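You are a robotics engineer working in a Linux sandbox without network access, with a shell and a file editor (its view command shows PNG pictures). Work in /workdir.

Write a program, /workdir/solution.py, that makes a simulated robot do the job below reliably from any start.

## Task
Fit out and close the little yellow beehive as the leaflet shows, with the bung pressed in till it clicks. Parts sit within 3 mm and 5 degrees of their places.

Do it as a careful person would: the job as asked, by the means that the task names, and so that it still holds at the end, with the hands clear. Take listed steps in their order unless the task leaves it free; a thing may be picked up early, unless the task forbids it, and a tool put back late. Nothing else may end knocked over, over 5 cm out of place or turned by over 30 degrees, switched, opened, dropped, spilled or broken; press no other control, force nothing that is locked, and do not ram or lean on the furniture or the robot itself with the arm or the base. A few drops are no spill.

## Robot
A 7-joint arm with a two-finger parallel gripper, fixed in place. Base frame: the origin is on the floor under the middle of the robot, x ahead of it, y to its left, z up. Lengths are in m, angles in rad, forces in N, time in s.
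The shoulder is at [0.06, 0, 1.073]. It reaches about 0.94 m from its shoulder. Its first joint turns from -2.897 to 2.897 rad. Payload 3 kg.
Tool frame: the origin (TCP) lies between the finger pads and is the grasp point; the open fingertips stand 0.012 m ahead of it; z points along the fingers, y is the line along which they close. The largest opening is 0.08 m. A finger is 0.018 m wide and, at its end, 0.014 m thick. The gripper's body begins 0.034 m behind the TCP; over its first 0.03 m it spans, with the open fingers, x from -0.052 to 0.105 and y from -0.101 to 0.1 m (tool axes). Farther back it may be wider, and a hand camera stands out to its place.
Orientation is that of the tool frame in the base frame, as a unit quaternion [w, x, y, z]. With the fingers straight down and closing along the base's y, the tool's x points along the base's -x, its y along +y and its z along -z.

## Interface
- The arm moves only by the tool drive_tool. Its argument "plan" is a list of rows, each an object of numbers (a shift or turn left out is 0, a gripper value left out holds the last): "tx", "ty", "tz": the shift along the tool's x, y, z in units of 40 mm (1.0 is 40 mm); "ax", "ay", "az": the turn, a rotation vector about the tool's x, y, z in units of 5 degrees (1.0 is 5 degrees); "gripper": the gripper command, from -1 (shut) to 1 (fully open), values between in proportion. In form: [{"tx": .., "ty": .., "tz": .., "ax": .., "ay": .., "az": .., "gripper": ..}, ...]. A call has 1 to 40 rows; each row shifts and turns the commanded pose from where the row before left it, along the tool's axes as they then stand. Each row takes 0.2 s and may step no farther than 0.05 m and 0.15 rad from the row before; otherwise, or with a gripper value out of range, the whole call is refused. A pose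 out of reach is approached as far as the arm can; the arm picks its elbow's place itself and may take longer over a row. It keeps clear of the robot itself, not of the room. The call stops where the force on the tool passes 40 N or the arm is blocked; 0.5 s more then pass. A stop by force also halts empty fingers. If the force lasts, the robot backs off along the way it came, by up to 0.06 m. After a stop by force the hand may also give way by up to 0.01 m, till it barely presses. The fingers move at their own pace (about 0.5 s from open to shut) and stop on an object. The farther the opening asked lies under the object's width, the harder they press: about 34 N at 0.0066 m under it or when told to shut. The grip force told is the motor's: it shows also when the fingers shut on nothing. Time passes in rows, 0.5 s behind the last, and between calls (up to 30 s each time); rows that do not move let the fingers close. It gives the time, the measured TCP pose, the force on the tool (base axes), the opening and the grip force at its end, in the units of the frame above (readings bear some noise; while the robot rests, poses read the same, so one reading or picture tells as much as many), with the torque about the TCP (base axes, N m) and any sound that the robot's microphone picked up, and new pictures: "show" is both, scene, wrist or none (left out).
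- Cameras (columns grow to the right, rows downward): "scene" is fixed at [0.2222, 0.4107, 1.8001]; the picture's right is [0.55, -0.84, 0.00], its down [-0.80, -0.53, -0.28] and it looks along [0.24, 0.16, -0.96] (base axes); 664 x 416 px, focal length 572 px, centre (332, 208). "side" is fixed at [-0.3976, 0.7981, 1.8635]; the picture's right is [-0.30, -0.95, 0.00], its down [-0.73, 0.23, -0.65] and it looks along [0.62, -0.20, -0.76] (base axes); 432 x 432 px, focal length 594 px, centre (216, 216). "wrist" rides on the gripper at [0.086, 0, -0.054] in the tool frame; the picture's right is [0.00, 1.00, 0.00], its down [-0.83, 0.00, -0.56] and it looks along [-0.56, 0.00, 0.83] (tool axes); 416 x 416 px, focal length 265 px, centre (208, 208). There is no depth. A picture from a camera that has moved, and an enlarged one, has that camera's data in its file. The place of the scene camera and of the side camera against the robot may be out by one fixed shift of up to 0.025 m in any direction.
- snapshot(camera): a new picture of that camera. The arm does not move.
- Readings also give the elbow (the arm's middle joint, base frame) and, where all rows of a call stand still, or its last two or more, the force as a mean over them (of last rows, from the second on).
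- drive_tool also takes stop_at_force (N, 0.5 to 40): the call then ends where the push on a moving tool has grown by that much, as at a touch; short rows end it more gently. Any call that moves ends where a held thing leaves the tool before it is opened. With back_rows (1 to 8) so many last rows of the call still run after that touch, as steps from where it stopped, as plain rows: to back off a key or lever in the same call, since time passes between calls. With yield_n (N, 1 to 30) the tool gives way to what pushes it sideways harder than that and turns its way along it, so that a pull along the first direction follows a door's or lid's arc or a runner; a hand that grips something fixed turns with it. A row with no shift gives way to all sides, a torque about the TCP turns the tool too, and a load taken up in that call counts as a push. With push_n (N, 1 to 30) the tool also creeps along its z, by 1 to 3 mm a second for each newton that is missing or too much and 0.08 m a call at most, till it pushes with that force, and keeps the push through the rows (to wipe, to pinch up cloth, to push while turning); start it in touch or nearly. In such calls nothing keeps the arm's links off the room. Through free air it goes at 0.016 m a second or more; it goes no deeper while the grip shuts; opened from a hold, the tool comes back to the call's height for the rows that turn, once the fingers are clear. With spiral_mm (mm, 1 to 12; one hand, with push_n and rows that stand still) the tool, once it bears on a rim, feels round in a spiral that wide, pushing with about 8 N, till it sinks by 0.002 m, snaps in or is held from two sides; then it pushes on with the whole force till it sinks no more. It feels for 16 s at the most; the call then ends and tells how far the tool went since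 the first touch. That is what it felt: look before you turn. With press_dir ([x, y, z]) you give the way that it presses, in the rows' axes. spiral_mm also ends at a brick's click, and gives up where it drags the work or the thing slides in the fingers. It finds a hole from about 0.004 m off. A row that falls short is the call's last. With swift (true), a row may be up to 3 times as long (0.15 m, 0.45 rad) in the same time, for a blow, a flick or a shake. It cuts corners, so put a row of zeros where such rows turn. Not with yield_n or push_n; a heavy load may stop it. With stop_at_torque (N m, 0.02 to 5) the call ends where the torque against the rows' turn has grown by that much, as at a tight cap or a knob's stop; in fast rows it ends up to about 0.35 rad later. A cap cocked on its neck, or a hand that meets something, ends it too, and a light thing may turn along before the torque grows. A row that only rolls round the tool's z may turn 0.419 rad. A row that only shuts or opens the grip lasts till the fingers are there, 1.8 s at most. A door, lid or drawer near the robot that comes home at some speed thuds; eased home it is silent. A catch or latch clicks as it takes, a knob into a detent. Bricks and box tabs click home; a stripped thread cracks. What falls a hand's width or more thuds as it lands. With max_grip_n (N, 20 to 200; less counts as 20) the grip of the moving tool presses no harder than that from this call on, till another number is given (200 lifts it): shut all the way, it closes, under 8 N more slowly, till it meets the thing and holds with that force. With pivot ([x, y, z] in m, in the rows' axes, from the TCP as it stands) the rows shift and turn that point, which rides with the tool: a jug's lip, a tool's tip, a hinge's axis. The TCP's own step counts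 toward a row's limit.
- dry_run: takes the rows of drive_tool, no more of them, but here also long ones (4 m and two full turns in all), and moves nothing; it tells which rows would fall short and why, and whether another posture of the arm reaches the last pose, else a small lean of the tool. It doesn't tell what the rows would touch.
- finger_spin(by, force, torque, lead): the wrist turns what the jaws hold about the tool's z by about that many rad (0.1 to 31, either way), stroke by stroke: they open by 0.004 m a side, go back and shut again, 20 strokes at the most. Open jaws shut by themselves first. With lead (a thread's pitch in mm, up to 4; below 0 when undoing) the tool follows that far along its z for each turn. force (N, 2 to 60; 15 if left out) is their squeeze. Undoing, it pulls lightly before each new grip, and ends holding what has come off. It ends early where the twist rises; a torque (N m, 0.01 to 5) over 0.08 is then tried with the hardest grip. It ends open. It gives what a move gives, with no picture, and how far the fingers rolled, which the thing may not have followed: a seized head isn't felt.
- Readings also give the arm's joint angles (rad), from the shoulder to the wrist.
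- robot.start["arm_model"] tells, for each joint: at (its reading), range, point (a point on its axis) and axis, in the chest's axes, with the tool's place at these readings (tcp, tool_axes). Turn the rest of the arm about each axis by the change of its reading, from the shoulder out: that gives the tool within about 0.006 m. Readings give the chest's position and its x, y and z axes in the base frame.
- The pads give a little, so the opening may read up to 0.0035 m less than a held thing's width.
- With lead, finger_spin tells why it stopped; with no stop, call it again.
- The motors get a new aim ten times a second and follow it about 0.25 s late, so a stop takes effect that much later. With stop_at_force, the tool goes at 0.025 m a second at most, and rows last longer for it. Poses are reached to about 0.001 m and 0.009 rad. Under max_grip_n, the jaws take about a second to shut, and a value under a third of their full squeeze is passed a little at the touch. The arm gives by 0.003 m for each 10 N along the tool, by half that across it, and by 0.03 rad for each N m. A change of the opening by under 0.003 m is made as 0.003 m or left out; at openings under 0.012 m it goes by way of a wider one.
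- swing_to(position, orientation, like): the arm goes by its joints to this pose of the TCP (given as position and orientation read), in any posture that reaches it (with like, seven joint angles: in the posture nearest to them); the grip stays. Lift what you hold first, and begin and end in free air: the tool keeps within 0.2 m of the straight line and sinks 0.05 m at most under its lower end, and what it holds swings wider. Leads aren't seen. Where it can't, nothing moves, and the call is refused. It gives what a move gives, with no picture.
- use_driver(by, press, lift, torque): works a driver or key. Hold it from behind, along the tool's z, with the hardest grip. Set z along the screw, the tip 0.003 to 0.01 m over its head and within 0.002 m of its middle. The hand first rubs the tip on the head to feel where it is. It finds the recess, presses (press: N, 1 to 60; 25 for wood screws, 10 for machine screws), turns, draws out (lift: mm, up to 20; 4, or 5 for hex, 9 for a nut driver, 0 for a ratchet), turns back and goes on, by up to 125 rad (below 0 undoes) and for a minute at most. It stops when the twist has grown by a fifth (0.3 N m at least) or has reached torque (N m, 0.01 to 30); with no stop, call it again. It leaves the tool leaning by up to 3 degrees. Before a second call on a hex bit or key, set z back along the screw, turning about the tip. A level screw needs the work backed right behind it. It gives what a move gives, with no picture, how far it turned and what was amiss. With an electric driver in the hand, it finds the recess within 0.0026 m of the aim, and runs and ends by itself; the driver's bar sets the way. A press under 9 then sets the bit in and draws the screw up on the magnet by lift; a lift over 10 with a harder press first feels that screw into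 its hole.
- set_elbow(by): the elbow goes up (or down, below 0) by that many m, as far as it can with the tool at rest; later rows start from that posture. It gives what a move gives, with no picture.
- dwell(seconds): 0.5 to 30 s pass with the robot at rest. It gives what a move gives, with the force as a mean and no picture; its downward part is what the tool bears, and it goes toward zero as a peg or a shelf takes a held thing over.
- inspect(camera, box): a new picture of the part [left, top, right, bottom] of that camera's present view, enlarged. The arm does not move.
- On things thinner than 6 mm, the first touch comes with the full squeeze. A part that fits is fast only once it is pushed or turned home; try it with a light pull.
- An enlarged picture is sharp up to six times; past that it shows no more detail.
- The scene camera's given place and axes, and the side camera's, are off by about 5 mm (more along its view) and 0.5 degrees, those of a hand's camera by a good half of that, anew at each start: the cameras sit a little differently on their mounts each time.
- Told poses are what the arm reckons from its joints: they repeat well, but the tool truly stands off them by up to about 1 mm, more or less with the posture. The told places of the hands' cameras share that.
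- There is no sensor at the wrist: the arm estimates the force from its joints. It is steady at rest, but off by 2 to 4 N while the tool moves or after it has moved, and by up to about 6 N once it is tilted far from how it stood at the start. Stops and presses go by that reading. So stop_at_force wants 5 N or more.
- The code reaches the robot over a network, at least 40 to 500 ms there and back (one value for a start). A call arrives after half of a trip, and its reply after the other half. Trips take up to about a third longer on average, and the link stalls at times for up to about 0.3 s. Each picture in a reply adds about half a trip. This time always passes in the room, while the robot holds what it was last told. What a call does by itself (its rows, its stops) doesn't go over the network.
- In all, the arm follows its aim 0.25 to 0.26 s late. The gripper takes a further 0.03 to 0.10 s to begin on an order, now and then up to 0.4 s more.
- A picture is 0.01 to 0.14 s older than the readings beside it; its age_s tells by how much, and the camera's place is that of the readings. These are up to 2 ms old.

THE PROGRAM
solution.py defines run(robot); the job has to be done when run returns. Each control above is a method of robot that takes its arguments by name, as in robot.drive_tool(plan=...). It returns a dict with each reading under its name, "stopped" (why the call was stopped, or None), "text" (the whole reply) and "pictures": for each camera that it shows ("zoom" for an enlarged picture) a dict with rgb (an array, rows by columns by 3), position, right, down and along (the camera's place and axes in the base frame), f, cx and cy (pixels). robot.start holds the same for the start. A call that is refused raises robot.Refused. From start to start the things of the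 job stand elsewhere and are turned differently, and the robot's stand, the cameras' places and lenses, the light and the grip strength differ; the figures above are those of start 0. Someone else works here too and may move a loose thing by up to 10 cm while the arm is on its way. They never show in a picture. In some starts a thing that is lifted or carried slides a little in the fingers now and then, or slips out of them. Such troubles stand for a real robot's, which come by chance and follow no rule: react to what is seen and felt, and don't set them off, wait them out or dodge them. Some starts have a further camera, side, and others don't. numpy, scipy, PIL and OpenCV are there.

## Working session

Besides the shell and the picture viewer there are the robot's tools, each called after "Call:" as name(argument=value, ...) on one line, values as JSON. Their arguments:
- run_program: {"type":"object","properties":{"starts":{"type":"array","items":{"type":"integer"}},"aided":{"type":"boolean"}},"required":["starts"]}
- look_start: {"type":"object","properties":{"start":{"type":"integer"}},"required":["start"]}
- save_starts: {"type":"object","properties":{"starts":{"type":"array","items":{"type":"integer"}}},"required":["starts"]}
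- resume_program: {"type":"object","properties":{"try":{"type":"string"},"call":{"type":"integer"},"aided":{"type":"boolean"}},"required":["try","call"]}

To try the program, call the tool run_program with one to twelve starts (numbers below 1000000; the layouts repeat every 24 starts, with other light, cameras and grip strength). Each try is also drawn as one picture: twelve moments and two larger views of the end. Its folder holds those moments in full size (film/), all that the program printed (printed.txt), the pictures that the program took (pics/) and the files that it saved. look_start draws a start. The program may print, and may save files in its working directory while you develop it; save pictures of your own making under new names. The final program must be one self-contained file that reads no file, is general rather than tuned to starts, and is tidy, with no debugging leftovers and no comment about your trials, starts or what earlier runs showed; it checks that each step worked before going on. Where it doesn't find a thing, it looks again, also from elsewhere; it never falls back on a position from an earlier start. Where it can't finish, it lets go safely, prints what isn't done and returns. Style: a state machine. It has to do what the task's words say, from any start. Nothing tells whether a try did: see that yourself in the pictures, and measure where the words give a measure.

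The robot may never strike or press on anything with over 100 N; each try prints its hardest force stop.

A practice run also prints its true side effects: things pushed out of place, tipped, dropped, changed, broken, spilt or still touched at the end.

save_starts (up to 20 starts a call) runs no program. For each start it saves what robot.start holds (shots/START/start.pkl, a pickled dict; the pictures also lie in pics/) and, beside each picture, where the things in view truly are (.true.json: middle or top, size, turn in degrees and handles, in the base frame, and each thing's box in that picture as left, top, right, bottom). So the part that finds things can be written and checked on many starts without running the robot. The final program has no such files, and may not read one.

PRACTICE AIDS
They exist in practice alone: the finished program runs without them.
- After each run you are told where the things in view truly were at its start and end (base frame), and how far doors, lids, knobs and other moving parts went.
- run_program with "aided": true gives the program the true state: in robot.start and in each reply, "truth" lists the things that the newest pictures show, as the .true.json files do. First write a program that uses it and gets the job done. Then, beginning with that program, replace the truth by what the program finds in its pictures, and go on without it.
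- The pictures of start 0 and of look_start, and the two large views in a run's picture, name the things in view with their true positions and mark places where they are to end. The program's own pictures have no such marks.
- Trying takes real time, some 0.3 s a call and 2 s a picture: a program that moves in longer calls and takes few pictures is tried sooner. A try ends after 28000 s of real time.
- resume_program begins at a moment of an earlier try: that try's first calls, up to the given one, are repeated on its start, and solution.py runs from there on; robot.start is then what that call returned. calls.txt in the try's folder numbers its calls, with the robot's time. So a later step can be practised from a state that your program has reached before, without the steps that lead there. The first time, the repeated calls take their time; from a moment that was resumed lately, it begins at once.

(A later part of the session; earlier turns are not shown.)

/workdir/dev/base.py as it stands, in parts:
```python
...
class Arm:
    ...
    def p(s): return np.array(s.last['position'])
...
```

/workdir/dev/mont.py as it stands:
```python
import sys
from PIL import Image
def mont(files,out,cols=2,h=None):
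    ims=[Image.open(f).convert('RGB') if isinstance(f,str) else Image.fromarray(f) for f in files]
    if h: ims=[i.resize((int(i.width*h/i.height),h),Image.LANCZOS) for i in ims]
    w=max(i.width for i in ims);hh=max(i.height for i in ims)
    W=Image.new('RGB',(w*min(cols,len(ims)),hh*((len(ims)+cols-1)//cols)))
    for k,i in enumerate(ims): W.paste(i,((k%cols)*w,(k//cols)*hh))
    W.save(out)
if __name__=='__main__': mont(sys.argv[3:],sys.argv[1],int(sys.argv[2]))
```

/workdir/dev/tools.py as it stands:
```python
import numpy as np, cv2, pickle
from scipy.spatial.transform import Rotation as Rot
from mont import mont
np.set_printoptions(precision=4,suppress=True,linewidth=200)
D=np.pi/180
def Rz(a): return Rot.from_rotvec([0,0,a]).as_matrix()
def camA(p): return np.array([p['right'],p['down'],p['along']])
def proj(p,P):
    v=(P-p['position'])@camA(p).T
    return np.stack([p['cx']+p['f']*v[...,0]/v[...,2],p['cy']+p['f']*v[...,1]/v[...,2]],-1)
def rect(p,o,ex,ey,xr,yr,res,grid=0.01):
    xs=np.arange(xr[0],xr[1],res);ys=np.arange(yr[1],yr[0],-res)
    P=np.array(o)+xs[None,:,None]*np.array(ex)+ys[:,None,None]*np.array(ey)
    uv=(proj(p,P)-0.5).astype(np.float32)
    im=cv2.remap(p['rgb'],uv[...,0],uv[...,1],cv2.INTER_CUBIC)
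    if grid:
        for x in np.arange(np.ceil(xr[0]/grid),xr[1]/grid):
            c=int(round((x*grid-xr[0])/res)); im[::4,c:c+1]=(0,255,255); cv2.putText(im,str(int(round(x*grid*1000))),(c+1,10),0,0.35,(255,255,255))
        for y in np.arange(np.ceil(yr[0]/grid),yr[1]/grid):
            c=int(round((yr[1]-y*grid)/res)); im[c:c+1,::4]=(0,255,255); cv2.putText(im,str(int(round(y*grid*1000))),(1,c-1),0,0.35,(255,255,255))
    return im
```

```bash
cd /workdir; grep -v '^clock' runs/005_start0/printed.txt | sed 's/ q \[.*\] t / t /; s/  */ /g' | cut -c1-170 | awk 'NR<=34 || (NR>=60 && NR<=100)'
```

```text
go [0.45 0.35 0.95] err mm [-0.5 -0.1 -0.3] rot deg [0.1628 0.1979 0.1577] F [-0.6, 0.8, 0.7] w 0.08 stop None t 2.0
go [0.45 0.35 0.95] err mm [ 0. -0.1 -0.3] rot deg [-0.1627 -0.1978 0.0064] F [-2.5, 0.4, 0.4] w 0.08 stop None t 3.0
go [0.45 0.35 0.95] err mm [ 0.1 -0.2 0.6] rot deg [-0.1627 -0.1978 0.0064] F [-2.6, 0.2, 0.3] w 0.08 stop None t 3.9
go [0.45 0.35 0.95] err mm [ 0.2 -0.3 -0.5] rot deg [0.2093 0.0932 0.0064] F [-1.7, 0.3, 0.7] w 0.08 stop None t 4.9
go [0.45 0.35 0.95] err mm [-0.6 0.7 0.5] rot deg [0.2093 0.0932 0.0064] F [-1.6, 0.8, 0.8] w 0.08 stop None t 5.8
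[0.4495 0.3507 0.9505] [0.0, -0.407, 0.914, 0.002]
[0.4495 0.3507 0.9505] [0.0, -0.407, 0.914, 0.002]
===== queen excluder
go [0.4993 0.3995 0.857 ] err mm [-0.1 0.1 0.3] rot deg [-0.314 -0.1398 -0.0983] F [-2.9, 0.3, 0.6] w 0.0296 stop None t 12.2
go [0.4993 0.3995 0.827 ] err mm [0.1 0.4 0.2] rot deg [0.1627 0.1978 0.0064] F [0.0, -0.1, 1.2] w 0.0296 stop None t 14.2
grip 0 0.0038 34.2 [-1.2, 0.7, 1.2] None [0.4992 0.3999 0.8269]
go [0.4992 0.3999 0.935 ] err mm [-0.2 -0.5 -0.3] rot deg [ 0.0581 0.1513 -0.0983] F [-0.6, 1.1, 0.6] w 0.0038 stop None t 17.6
go [0.4885 0.565 0.935 ] err mm [ 0.1401 -0.1861 -0.1 ] rot deg [ 0.4052 -0.0802 0.0282] F [-1.0, 0.5, -0.3] w 0.0038 stop None t 21.3
go [0.4885 0.565 0.828 ] err mm [ 0.0401 -0.6861 4. ] rot deg [-0.124 -0.2994 0.0282] F [-1.7, 0.6, 0.5] w 0.0038 stop stopped in row 3: the force on the tool changed by 
grip 0.014 0.0136 0.0 [-1.7, 0.6, -0.2] None [0.4884 0.5642 0.8319]
go [0.4884 0.5642 0.8719] err mm [-0.4 1.1 -0.3] rot deg [-0.2813 0.3795 -0.0011] F [-0.8, 0.6, 0.1] w 0.0136 stop None t 30.0
[([0.488, 0.564, 0.794], -45.0, 0, array([46.4, -1. , 54. ]))]
===== bee feeder
go [0.5387 0.3097 0.852 ] err mm [0.2 0.9 0.7] rot deg [ 0. 0. -0.0546] F [-1.0, 2.8, -0.2] w 0.0397 stop None t 36.8
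go [0.5387 0.3097 0.822 ] err mm [ 0. 0.1 -0.8] rot deg [ 0.1039 -0.0484 -0.0546] F [-0.4, -0.8, -0.2] w 0.0397 stop None t 38.8
grip 0 0.0119 33.7 [-0.4, -0.7, -0.3] None [0.5386 0.3097 0.8212]
go [0.5386 0.3097 0.935 ] err mm [ 0. -0.1 0.9] rot deg [ 0. 0. -0.0546] F [-0.4, 2.6, -0.9] w 0.0119 stop None t 42.2
go [0.5075 0.5459 0.935 ] err mm [0.1582 0.2158 0. ] rot deg [-0.4052 -0.0802 -0.0282] F [-1.5, -0.1, -1.1] w 0.0119 stop None t 46.1
go [0.5075 0.5459 0.828 ] err mm [-0.1418 0.6158 3.4 ] rot deg [-0.0438 -0.1058 -0.0282] F [-1.2, 0.7, 0.3] w 0.0119 stop stopped in row 3: the force on the tool changed 
grip 0.024 0.0241 0.0 [-1.2, 0.9, 0.4] None [0.5075 0.5465 0.8313]
go [0.5075 0.5465 0.8713] err mm [-0.4 -0.1 -0.6] rot deg [0.1497 0.062 0.0001] F [0.0, 2.6, 0.8] w 0.0241 stop None t 54.9
[([0.508, 0.546, 0.794], -45.0, 0, array([73.2, 0.4, 54. ]))]
===== comb frame
go [0.63 0.4962 0.869 ] err mm [ 0.2906 -0.1087 -0.3 ] rot deg [-0.1505 -0.1171 -0.1031] F [-1.7, 2.2, -1.1] w 0.0339 stop None t 61.8
go [0.63 0.4962 0.839 ] err mm [-0.5094 -0.8087 -0.1 ] rot deg [0.0355 0.186 0.3549] F [-1.4, 2.3, -0.1] w 0.0339 stop None t 63.7
grip 0 0.0151 34.0 [-0.1, 2.7, -0.3] None [0.6293 0.4954 0.8388]
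go [0.6293 0.4954 0.94 ] err mm [-0.1 -0.1 0.3] rot deg [-0.0395 0.1843 -0.0634] F [-0.4, 1.8, -2.5] w 0.0151 stop None t 67.1
go [0.4715 0.582 0.94 ] err mm [ 0.2018 0.5345 -0.5 ] rot deg [-0.312 0.1899 -0.0562] F [-1.7, 1.8, -1.3] w 0.0151 stop None t 70.9
go [0.4715 0.582 0.835 ] err mm [ 0.1018 0.6345 12.3 ] rot deg [-0.0329 -0.1866 -0.0652] F [-0.8, 0.6, -0.1] w 0.0151 stop stopped in row 3: the force on the tool changed
go [0.7373 0.4047 0.839 ] err mm [ 0.3094 -0.2113 1. ] rot deg [-0.0259 0.1906 -0.1666] F [-1.0, 0.1, 0.8] w 0.0342 stop None t 137.6
grip 0 0.0151 33.8 [-0.8, -0.5, 0.5] None [0.7376 0.4044 0.84 ]
go [0.7376 0.4044 0.94 ] err mm [-0.6 0.1 -0.2] rot deg [ 0.0807 -0.4188 0.1932] F [-0.8, 1.3, -1.3] w 0.0151 stop None t 141.0
go [0.3994 0.6541 0.94 ] err mm [-0.3111 0.2718 0.2 ] rot deg [0.391 0.2349 0.1202] F [-1.7, 1.5, 0.6] w 0.0151 stop None t 145.8
go [0.3994 0.6541 0.835 ] err mm [-0.5111 0.3718 18.9 ] rot deg [-0.0287 0.0611 0.065 ] F [-1.1, 1.4, 2.4] w 0.0151 stop stopped in row 3: the force on the tool changed b
grip 0.021 0.0215 1.5 [-2.5, 3.5, 3.0] None [0.3988 0.6542 0.8539]
go [0.3988 0.6542 0.8939] err mm [ 0.3 -0.2 -0.4] rot deg [ 0.0435 -0.1049 -0.0057] F [-0.3, -0.6, 0.2] w 0.0212 stop None t 154.5
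[([0.473, 0.581, 0.797], -45.0, 0, array([23.7, 0.4, 57. ])), ([0.449, 0.605, 0.797], -45.0, 0, array([-10.2, 0.4, 57. ])), ([0.424, 0.629, 0.797], -45.0, 0, array([-44.8
===== entrance block
go [0.663 0.28 0.79 ] err mm [ 0.5 -0.4 0. ] rot deg [ 0.1296 -0.3571 -0.5532] F [-1.9, -0.4, 0.0] w 0.0699 stop None t 162.8
go [0.663 0.28 0.76 ] err mm [-0.3 0.5 0.6] rot deg [0.3188 0.3348 0.0245] F [0.5, -0.1, 0.6] w 0.0699 stop None t 164.8
grip 0 0.0493 33.9 [1.3, 0.5, 0.2] None [0.6626 0.2803 0.7607]
go [0.6626 0.2803 0.86 ] err mm [-0.6 0. -0.1] rot deg [-0.1682 0.1753 0.1401] F [-0.2, 0.1, 0.6] w 0.0493 stop None t 168.5
go [0.3831 0.5672 0.86 ] err mm [0.5979 0.5375 0. ] rot deg [-0.0866 -0.1876 0.2599] F [-0.3, 1.2, 1.2] w 0.0493 stop None t 173.4
go [0.3831 0.5672 0.766 ] err mm [-0.3021 0.1375 80.7 ] rot deg [ 0.053 -0.1029 0.0333] F [-2.7, -0.1, -0.4] w 0.0493 stop stopped in row 1: the force on the tool changed
grip 0.062 0.0623 0.0 [-1.8, 1.1, -0.8] None [0.3828 0.5673 0.8468]
go [0.3828 0.5673 0.8868] err mm [0.8 0.6 0.2] rot deg [0. 0. 0.] F [-1.5, 0.1, -0.4] w 0.0623 stop None t 178.7
[([0.384, 0.566, 0.765], 135.0, 10, array([-28.5, -73.2, 25. ]))]
===== crown board
go [0.3408 0.7827 0.791 ] err mm [-0.313 -0.5571 0.5 ] rot deg [ 0.1546 -0.0067 -0.3099] F [0.5, 0.9, -0.5] w 0.0403 stop None t 184.4
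go [0.3408 0.7827 0.761 ] err mm [-1.113 0.6429 13.5 ] rot deg [-0.2074 0.0603 0.1284] F [-2.9, -0.8, 1.5] w 0.0403 stop stopped in row 1: the force on the tool changed b
grip 0 0.0 23.8 [-2.1, 1.2, 0.1] None [0.3403 0.7826 0.7743]
go [0.3403 0.7826 0.88 ] err mm [-0.1 -0.1 0.1] rot deg [-0.0524 -0.0967 -0.3465] F [-1.1, 0.4, -0.6] w 0.0 stop None t 189.8
go [0.4906 0.5629 0.88 ] err mm [0.4199 0.1364 0.7 ] rot deg [-0.1449 0.2616 -0.1304] F [-0.7, 2.2, -0.1] w 0.0 stop None t 193.8
go [0.4906 0.5629 0.857 ] err mm [-0.3801 0.0364 -0.8 ] rot deg [ 0.1397 -0.1305 -0.0993] F [-0.1, 1.2, 0.2] w 0.0 stop None t 196.2
grip 0.03 0.0299 0.0 [0.0, 0.7, 0.4] None [0.4904 0.5629 0.8565]
go [0.4904 0.5629 0.8965] err mm [ 0. -0.7 0.2] rot deg [0. 0. 0.] F [-1.5, 1.6, -0.8] w 0.0299 stop None t 199.1
[([0.3, 0.852, 0.75], -42.0, 0, array([-290.2, 69.5, 10. ]))]
===== feed hole bung
go [0.586 0.236 0.786] err mm [0.6 0.2 0.1] rot deg [ 0.1315 -0.3175 0.0282] F [0.0, 0.6, 1.3] w 0.06 stop None t 205.3
go [0.586 0.236 0.756] err mm [-0.5 -0.5 -0.4] rot deg [-0.0877 0.2117 0.0282] F [0.0, 1.5, 2.1] w 0.06 stop None t 207.2
grip 0 0.0362 34.3 [0.0, 1.5, 2.2] None [0.5855 0.2356 0.7558]
go [0.5855 0.2356 0.89 ] err mm [-0.1 0.6 0.9] rot deg [-0.0438 0.1058 0.0282] F [-2.5, -0.7, -0.6] w 0.0362 stop None t 211.4
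go [0.456 0.5975 0.89 ] err mm [-0.45 -0.23 -0.8 ] rot deg [-0.1936 0.1679 -0.0776] F [-0.8, 2.0, -1.1] w 0.0362 stop None t 216.1
go [0.456 0.5975 0.852 ] err mm [-0.05 -0.13 3.1 ] rot deg [-0.1935 0.1678 0.0282] F [-2.0, 1.6, 1.1] w 0.0362 stop stopped in row 1: the force on the tool changed by as 
grip 0.05 0.0502 0.1 [-1.2, 1.2, 1.3] None [0.457 0.5981 0.8548]
go [0.457 0.5981 0.8948] err mm [ -0.8 -0.5 -13.7] rot deg [-0. 0.0003 -0.1059] F [-1.4, 1.4, 0.1] w 0.0502 stop None t 225.8
[([0.46, 0.596, 0.847], -124.0, 14, array([ 3.9, 1.8, 107. ]))]
===== hive roof
go [0.1688 0.7356 0.82 ] err mm [ 0.8 -0.4 -0.5] rot deg [ 0.275 -0.236 0.0948] F [-0.2, 1.6, 0.5] w 0.0502 stop None t 232.9
go [0.1688 0.7356 0.79 ] err mm [ 0. -0.4 -0.5] rot deg [-0.1689 0.1927 -0.0113] F [0.0, 1.2, 0.5] w 0.0502 stop None t 234.8
```

View /workdir/runs/005_start0/film.png

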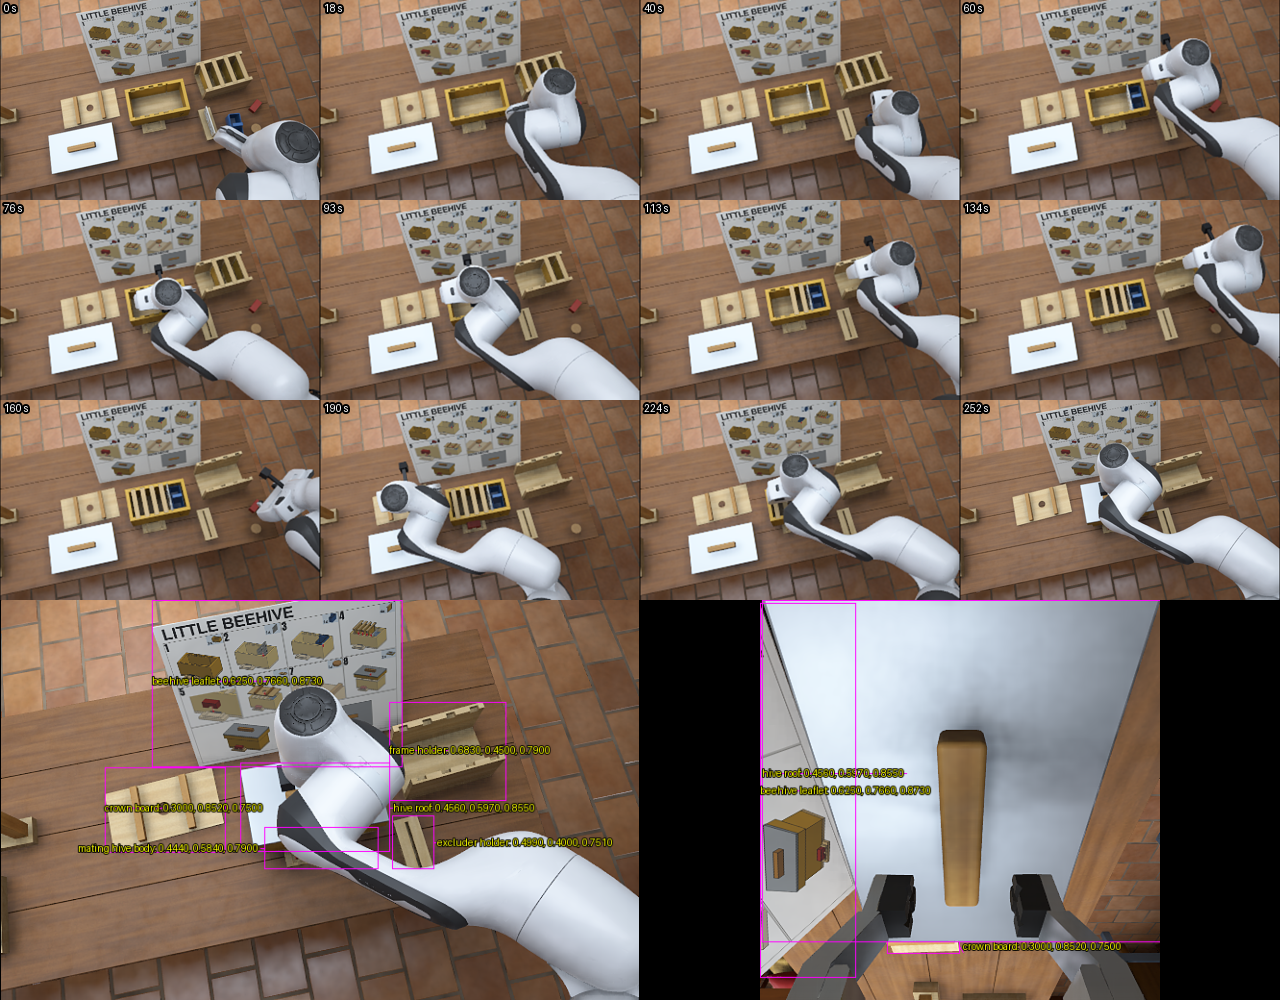

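```bash
cd /workdir; grep -v '^clock' runs/005_start0/printed.txt | sed 's/ q \[.*\] t / t /; s/  */ /g' | cut -c1-150 | awk 'NR>=34 && NR<=59' | grep -E 'stop stopped|^grip|^\[' ; grep '^clock' runs/005_start0/printed.txt | head -1 | cut -c1-100; cat > /tmp/v.py <<'EOF'
import pickle,sys
sys.path.insert(0,'/workdir/dev')
from mont import mont
L=pickle.load(open('/workdir/runs/005_start0/log.pkl','rb'))
print([(i,l['tag'][:6],round(l['f'])) for i,l in enumerate(L)])
mont([L[i]['rgb'] for i in (1,2,5,6,9,10,25,26,33,34,37,38)],'/tmp/a.png',4,h=360)
EOF
python3 /tmp/v.py
```

```text
go [0.4715 0.582 0.835 ] err mm [ 0.1018 0.6345 12.3 ] rot deg [-0.0329 -0.1866 -0.0652] F [-0.8, 0.6, -0.1] w 0.0151 stop stopped in row 3: the force
grip 0.021 0.0209 0.0 [-2.7, 3.0, 0.3] None [0.4713 0.5829 0.8475]
[([0.473, 0.582, 0.797], -45.0, 0, array([23. , 1.1, 57. ])), ([0.666, 0.466, 0.797], -41.0, 0, array([241.5, 55.6, 57. ])), ([0.702, 0.435, 0.797], -
grip 0 0.0151 34.0 [-1.5, 1.2, 0.0] None [0.6658 0.4657 0.8387]
go [0.4475 0.606 0.835 ] err mm [ 1.0308 -0.3197 3.7 ] rot deg [ 0.177 -0.0996 -0.0376] F [-1.5, 1.5, 2.6] w 0.0151 stop stopped in row 3: the force o
grip 0.021 0.0212 0.1 [-1.1, 1.8, 1.3] None [0.4477 0.6056 0.8387]
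[([0.473, 0.581, 0.797], -45.0, 0, array([23.7, 0.4, 57. ])), ([0.448, 0.606, 0.797], -45.0, 0, array([-11.6, 0.4, 57. ])), ([0.702, 0.435, 0.797], -4
grip 0 0.0151 34.1 [-1.4, 1.6, -0.8] None [0.7019 0.4359 0.8393]
go [0.4234 0.6301 0.835 ] err mm [ 0.9599 -0.4739 4.2 ] rot deg [-0.1379 -0.2301 -0.0791] F [-0.7, 1.9, 0.4] w 0.0151 stop stopped in row 3: the force
grip 0.021 0.0212 0.1 [-0.6, 2.3, 0.3] None [0.4231 0.63 0.8391]
[([0.473, 0.581, 0.797], -45.0, 0, array([23.7, 0.4, 57. ])), ([0.449, 0.605, 0.797], -45.0, 0, array([-10.2, 0.4, 57. ])), ([0.424, 0.629, 0.797], -4
clock: 27.4 | position: [0.4885, 0.5643, 0.832] | orientation: [0.002, -0.383, 0.924, -0.002] | forc
[(0, 'queen ', 373), (1, 'queen ', 265), (2, 'queen ', 373), (3, 'queen ', 294), (4, 'bee fe', 373), (5, 'bee fe', 265), (6, 'bee fe', 373), (7, 'bee fe', 290), (8, 'comb f', 373), (9, 'comb f', 265), (10, 'comb f', 373), (11, 'comb f', 324), (12, 'comb f', 373), (13, 'comb f', 265), (14, 'comb f', 373), (15, 'comb f', 305), (16, 'comb f', 373), (17, 'comb f', 265), (18, 'comb f', 373), (19, 'comb f', 303), (20, 'comb f', 373), (21, 'comb f', 265), (22, 'comb f', 373), (23, 'comb f', 336), (24, 'entran', 435), (25, 'entran', 265), (26, 'entran', 435), (27, 'entran', 485), (28, 'crown ', 265), (29, 'crown ', 265), (30, 'crown ', 265), (31, 'crown ', 297), (32, 'feed h', 559), (33, 'feed h', 265), (34, 'feed h', 559), (35, 'feed h', 266), (36, 'hive r', 265), (37, 'hive r', 265), (38, 'hive r', 265), (39, 'hive r', 287)]
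```

View /tmp/a.png

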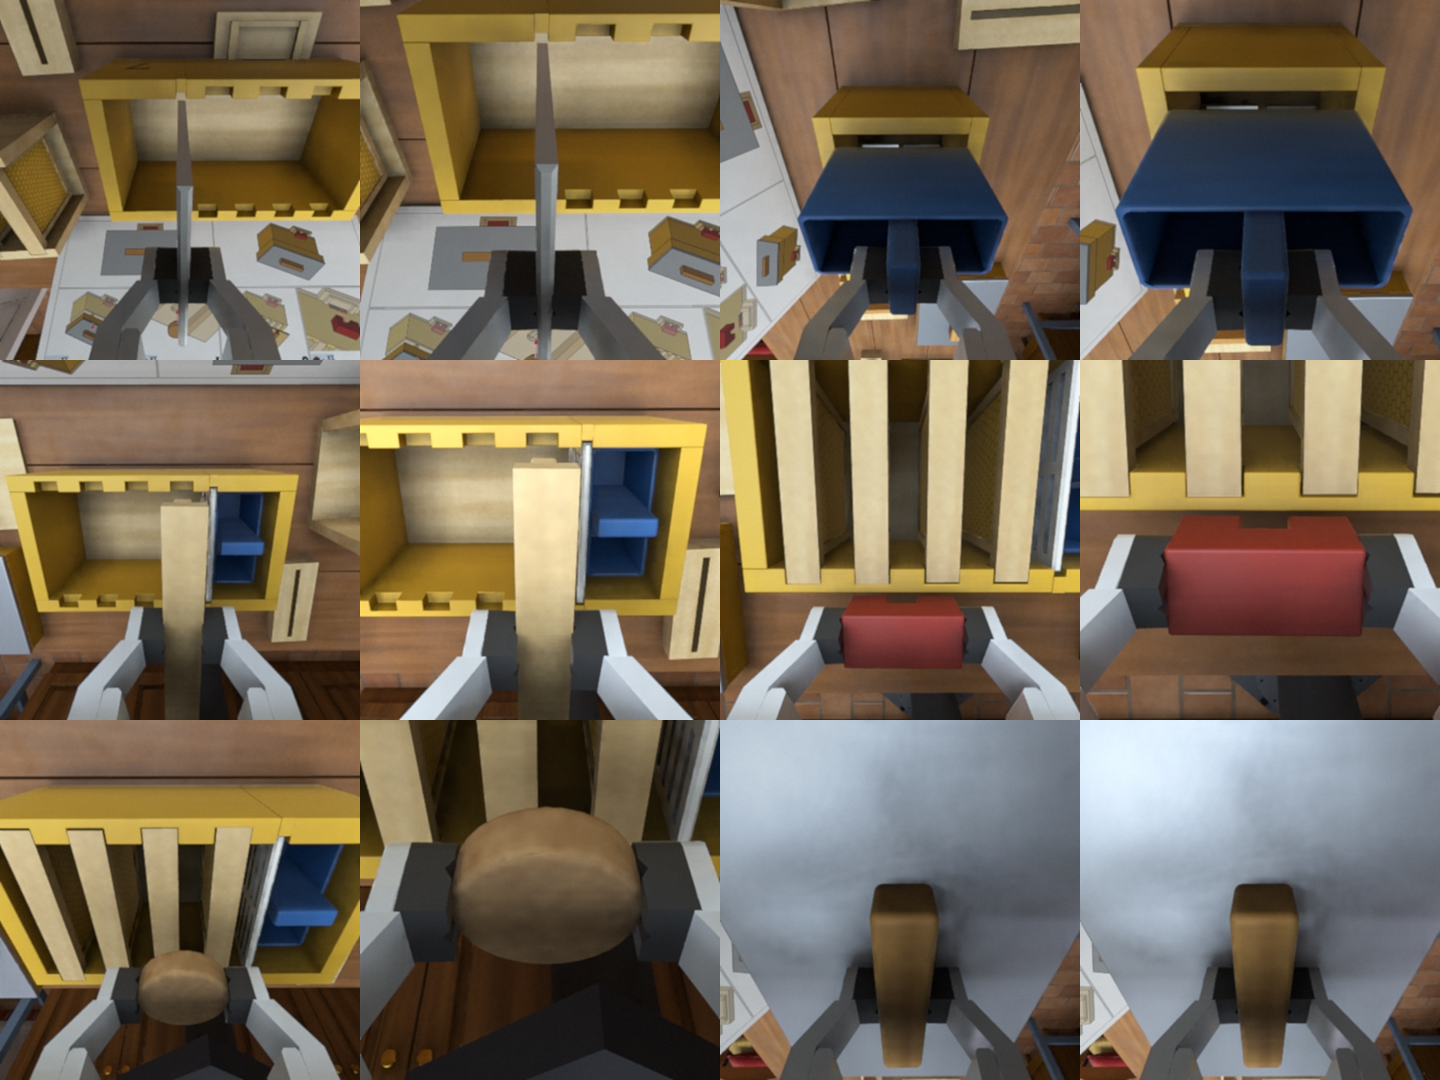

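Call:
save_starts(starts=[24,25,26,27,28,29,30,31,32,33,34,35,48,49,50,51,52,53,54,55])

```text
shots/24: start.pkl, pics/000_scene.true.json, pics/000_wrist.true.json, pics/000_side.true.json
shots/25: start.pkl, pics/000_scene.true.json, pics/000_wrist.true.json, pics/000_side.true.json
shots/26: start.pkl, pics/000_scene.true.json, pics/000_wrist.true.json, pics/000_side.true.json
shots/27: start.pkl, pics/000_scene.true.json, pics/000_wrist.true.json, pics/000_side.true.json
shots/28: start.pkl, pics/000_scene.true.json, pics/000_wrist.true.json, pics/000_side.true.json
shots/29: start.pkl, pics/000_scene.true.json, pics/000_wrist.true.json, pics/000_side.true.json
shots/30: start.pkl, pics/000_scene.true.json, pics/000_wrist.true.json, pics/000_side.true.json
shots/31: start.pkl, pics/000_scene.true.json, pics/000_wrist.true.json, pics/000_side.true.json
shots/32: start.pkl, pics/000_scene.true.json, pics/000_wrist.true.json, pics/000_side.true.json
shots/33: start.pkl, pics/000_scene.true.json, pics/000_wrist.true.json, pics/000_side.true.json
shots/34: start.pkl, pics/000_scene.true.json, pics/000_wrist.true.json, pics/000_side.true.json
shots/35: start.pkl, pics/000_scene.true.json, pics/000_wrist.true.json, pics/000_side.true.json
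shots/48: start.pkl, pics/000_scene.true.json, pics/000_wrist.true.json, pics/000_side.true.json
shots/49: start.pkl, pics/000_scene.true.json, pics/000_wrist.true.json, pics/000_side.true.json
shots/50: start.pkl, pics/000_scene.true.json, pics/000_wrist.true.json, pics/000_side.true.json
shots/51: start.pkl, pics/000_scene.true.json, pics/000_wrist.true.json, pics/000_side.true.json
shots/52: start.pkl, pics/000_scene.true.json, pics/000_wrist.true.json, pics/000_side.true.json
shots/53: start.pkl, pics/000_scene.true.json, pics/000_wrist.true.json, pics/000_side.true.json
shots/54: start.pkl, pics/000_scene.true.json, pics/000_wrist.true.json, pics/000_side.true.json
shots/55: start.pkl, pics/000_scene.true.json, pics/000_wrist.true.json, pics/000_side.true.json
```

```bash
cd /workdir/dev; cat > /tmp/v.py <<'EOF'
import sys;sys.path.insert(0,'/workdir/dev')
from tools import *
import json,glob
rows={}
S=sorted(int(d.split('/')[-1]) for d in glob.glob('/workdir/shots/*'))
for s in S:
    d=pickle.load(open(f'/workdir/shots/{s}/start.pkl','rb'));p=d['pictures']['scene']
    im=cv2.GaussianBlur(p['rgb'].astype(np.float32),(0,0),.7)+6
    lg=np.log(im);f=np.stack([lg[...,1]-lg[...,0],lg[...,2]-lg[...,0],lg.mean(2)],-1)
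    ref=np.median(f[100:316,170:500].reshape(-1,3),0)
    rows.setdefault('ref',[]).append(ref)
    T=json.load(open(f'/workdir/shots/{s}/pics/000_scene.true.json'))['things']
    # shift of the camera from the truth boxes
    sh=np.median([np.reshape(t['box'],(2,2)).mean(0)-proj(p,np.array(t['centre'])) for t in T if t['name'] in('feed hole bung','entrance block','crown board')],0)
    if s in (0,24,48,1,25,49): print(s,p['position'],p['f'],sh,list(d['pictures']),d['position'],[t['centre'] for t in T if t['name']=='entrance block'])
    for t in T:
        off={'feed hole bung':[0,0,.009],'entrance block':[0,0,.011],'crown board':[.08,0,0],'hive roof':[0,.04,.007],'bee feeder':[0,0,.044],'comb frame':[0,0,.042],'mating hive body':[.08,.072,.05],'queen excluder':[0,0,.044],'excluder holder':[.014,0,.011]}.get(t['name'])
        if off is None: continue
        u=(proj(p,np.array(t['centre'])+Rz(t['yaw']*D)@off)+sh).astype(int)
        if 0<=u[0]<664 and 0<=u[1]<416: rows.setdefault(t['name'],[]).append(f[u[1],u[0]]-ref)
for k,v in rows.items(): print(k,len(v),np.round(np.percentile(v,[10,50,90],axis=0).T,2).tolist())
EOF
python3 /tmp/v.py
```

```text
0 [0.2222 0.4107 1.8001] 571.5 [14.1393  6.1845] ['scene', 'wrist', 'side'] [0.3995, 0.2754, 1.0597] [[0.663, 0.28, 0.751]]
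1 [0.576  0.7911 1.8214] 483.4 [ 1.767  -2.9099] ['scene', 'wrist', 'side'] [0.4565, 0.3153, 1.0092] [[0.107, 0.577, 0.751]]
24 [0.0365 0.411  1.7467] 571.5 [ 5.3692 -2.1542] ['scene', 'wrist', 'side'] [0.384, 0.1837, 1.112] [[0.663, 0.28, 0.751]]
25 [0.7227 0.6207 1.8287] 477.5 [-7.758   0.0499] ['scene', 'wrist', 'side'] [0.2359, 0.307, 1.0344] [[0.106, 0.577, 0.751]]
48 [0.2251 0.4267 1.8202] 569.7 [ 4.88   -5.4383] ['scene', 'wrist', 'side'] [0.4097, 0.0647, 1.0596] [[0.663, 0.28, 0.751]]
49 [0.8443 0.5361 1.8163] 484.0 [ 0.0554 -2.9402] ['scene', 'wrist', 'side'] [0.2502, 0.322, 1.0344] [[0.106, 0.577, 0.751]]
ref 32 [[-0.26, -0.2, -0.17], [-0.57, -0.49, -0.43], [4.48, 4.69, 4.87]]
comb frame 128 [[0.06, 0.12, 0.15], [0.05, 0.12, 0.15], [0.43, 0.56, 0.66]]
queen excluder 32 [[0.08, 0.18, 0.24], [0.2, 0.36, 0.49], [0.02, 0.36, 0.69]]
bee feeder 32 [[0.49, 0.59, 0.7], [1.05, 1.19, 1.38], [0.07, 0.23, 0.36]]
entrance block 32 [[-0.59, -0.53, -0.42], [-0.42, -0.34, -0.21], [-0.22, -0.07, 0.08]]
crown board 32 [[0.07, 0.14, 0.19], [0.07, 0.16, 0.24], [0.55, 0.64, 0.72]]
hive roof 32 [[0.19, 0.24, 0.31], [0.43, 0.53, 0.63], [0.68, 0.83, 0.97]]
feed hole bung 32 [[-0.02, 0.05, 0.07], [-0.09, -0.02, 0.03], [0.13, 0.26, 0.35]]
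excluder holder 15 [[0.06, 0.17, 0.2], [0.07, 0.38, 0.45], [-0.12, 0.19, 0.6]]
mating hive body 18 [[-0.01, 0.08, 0.11], [-0.44, -0.35, -0.23], [0.34, 0.43, 0.52]]
```

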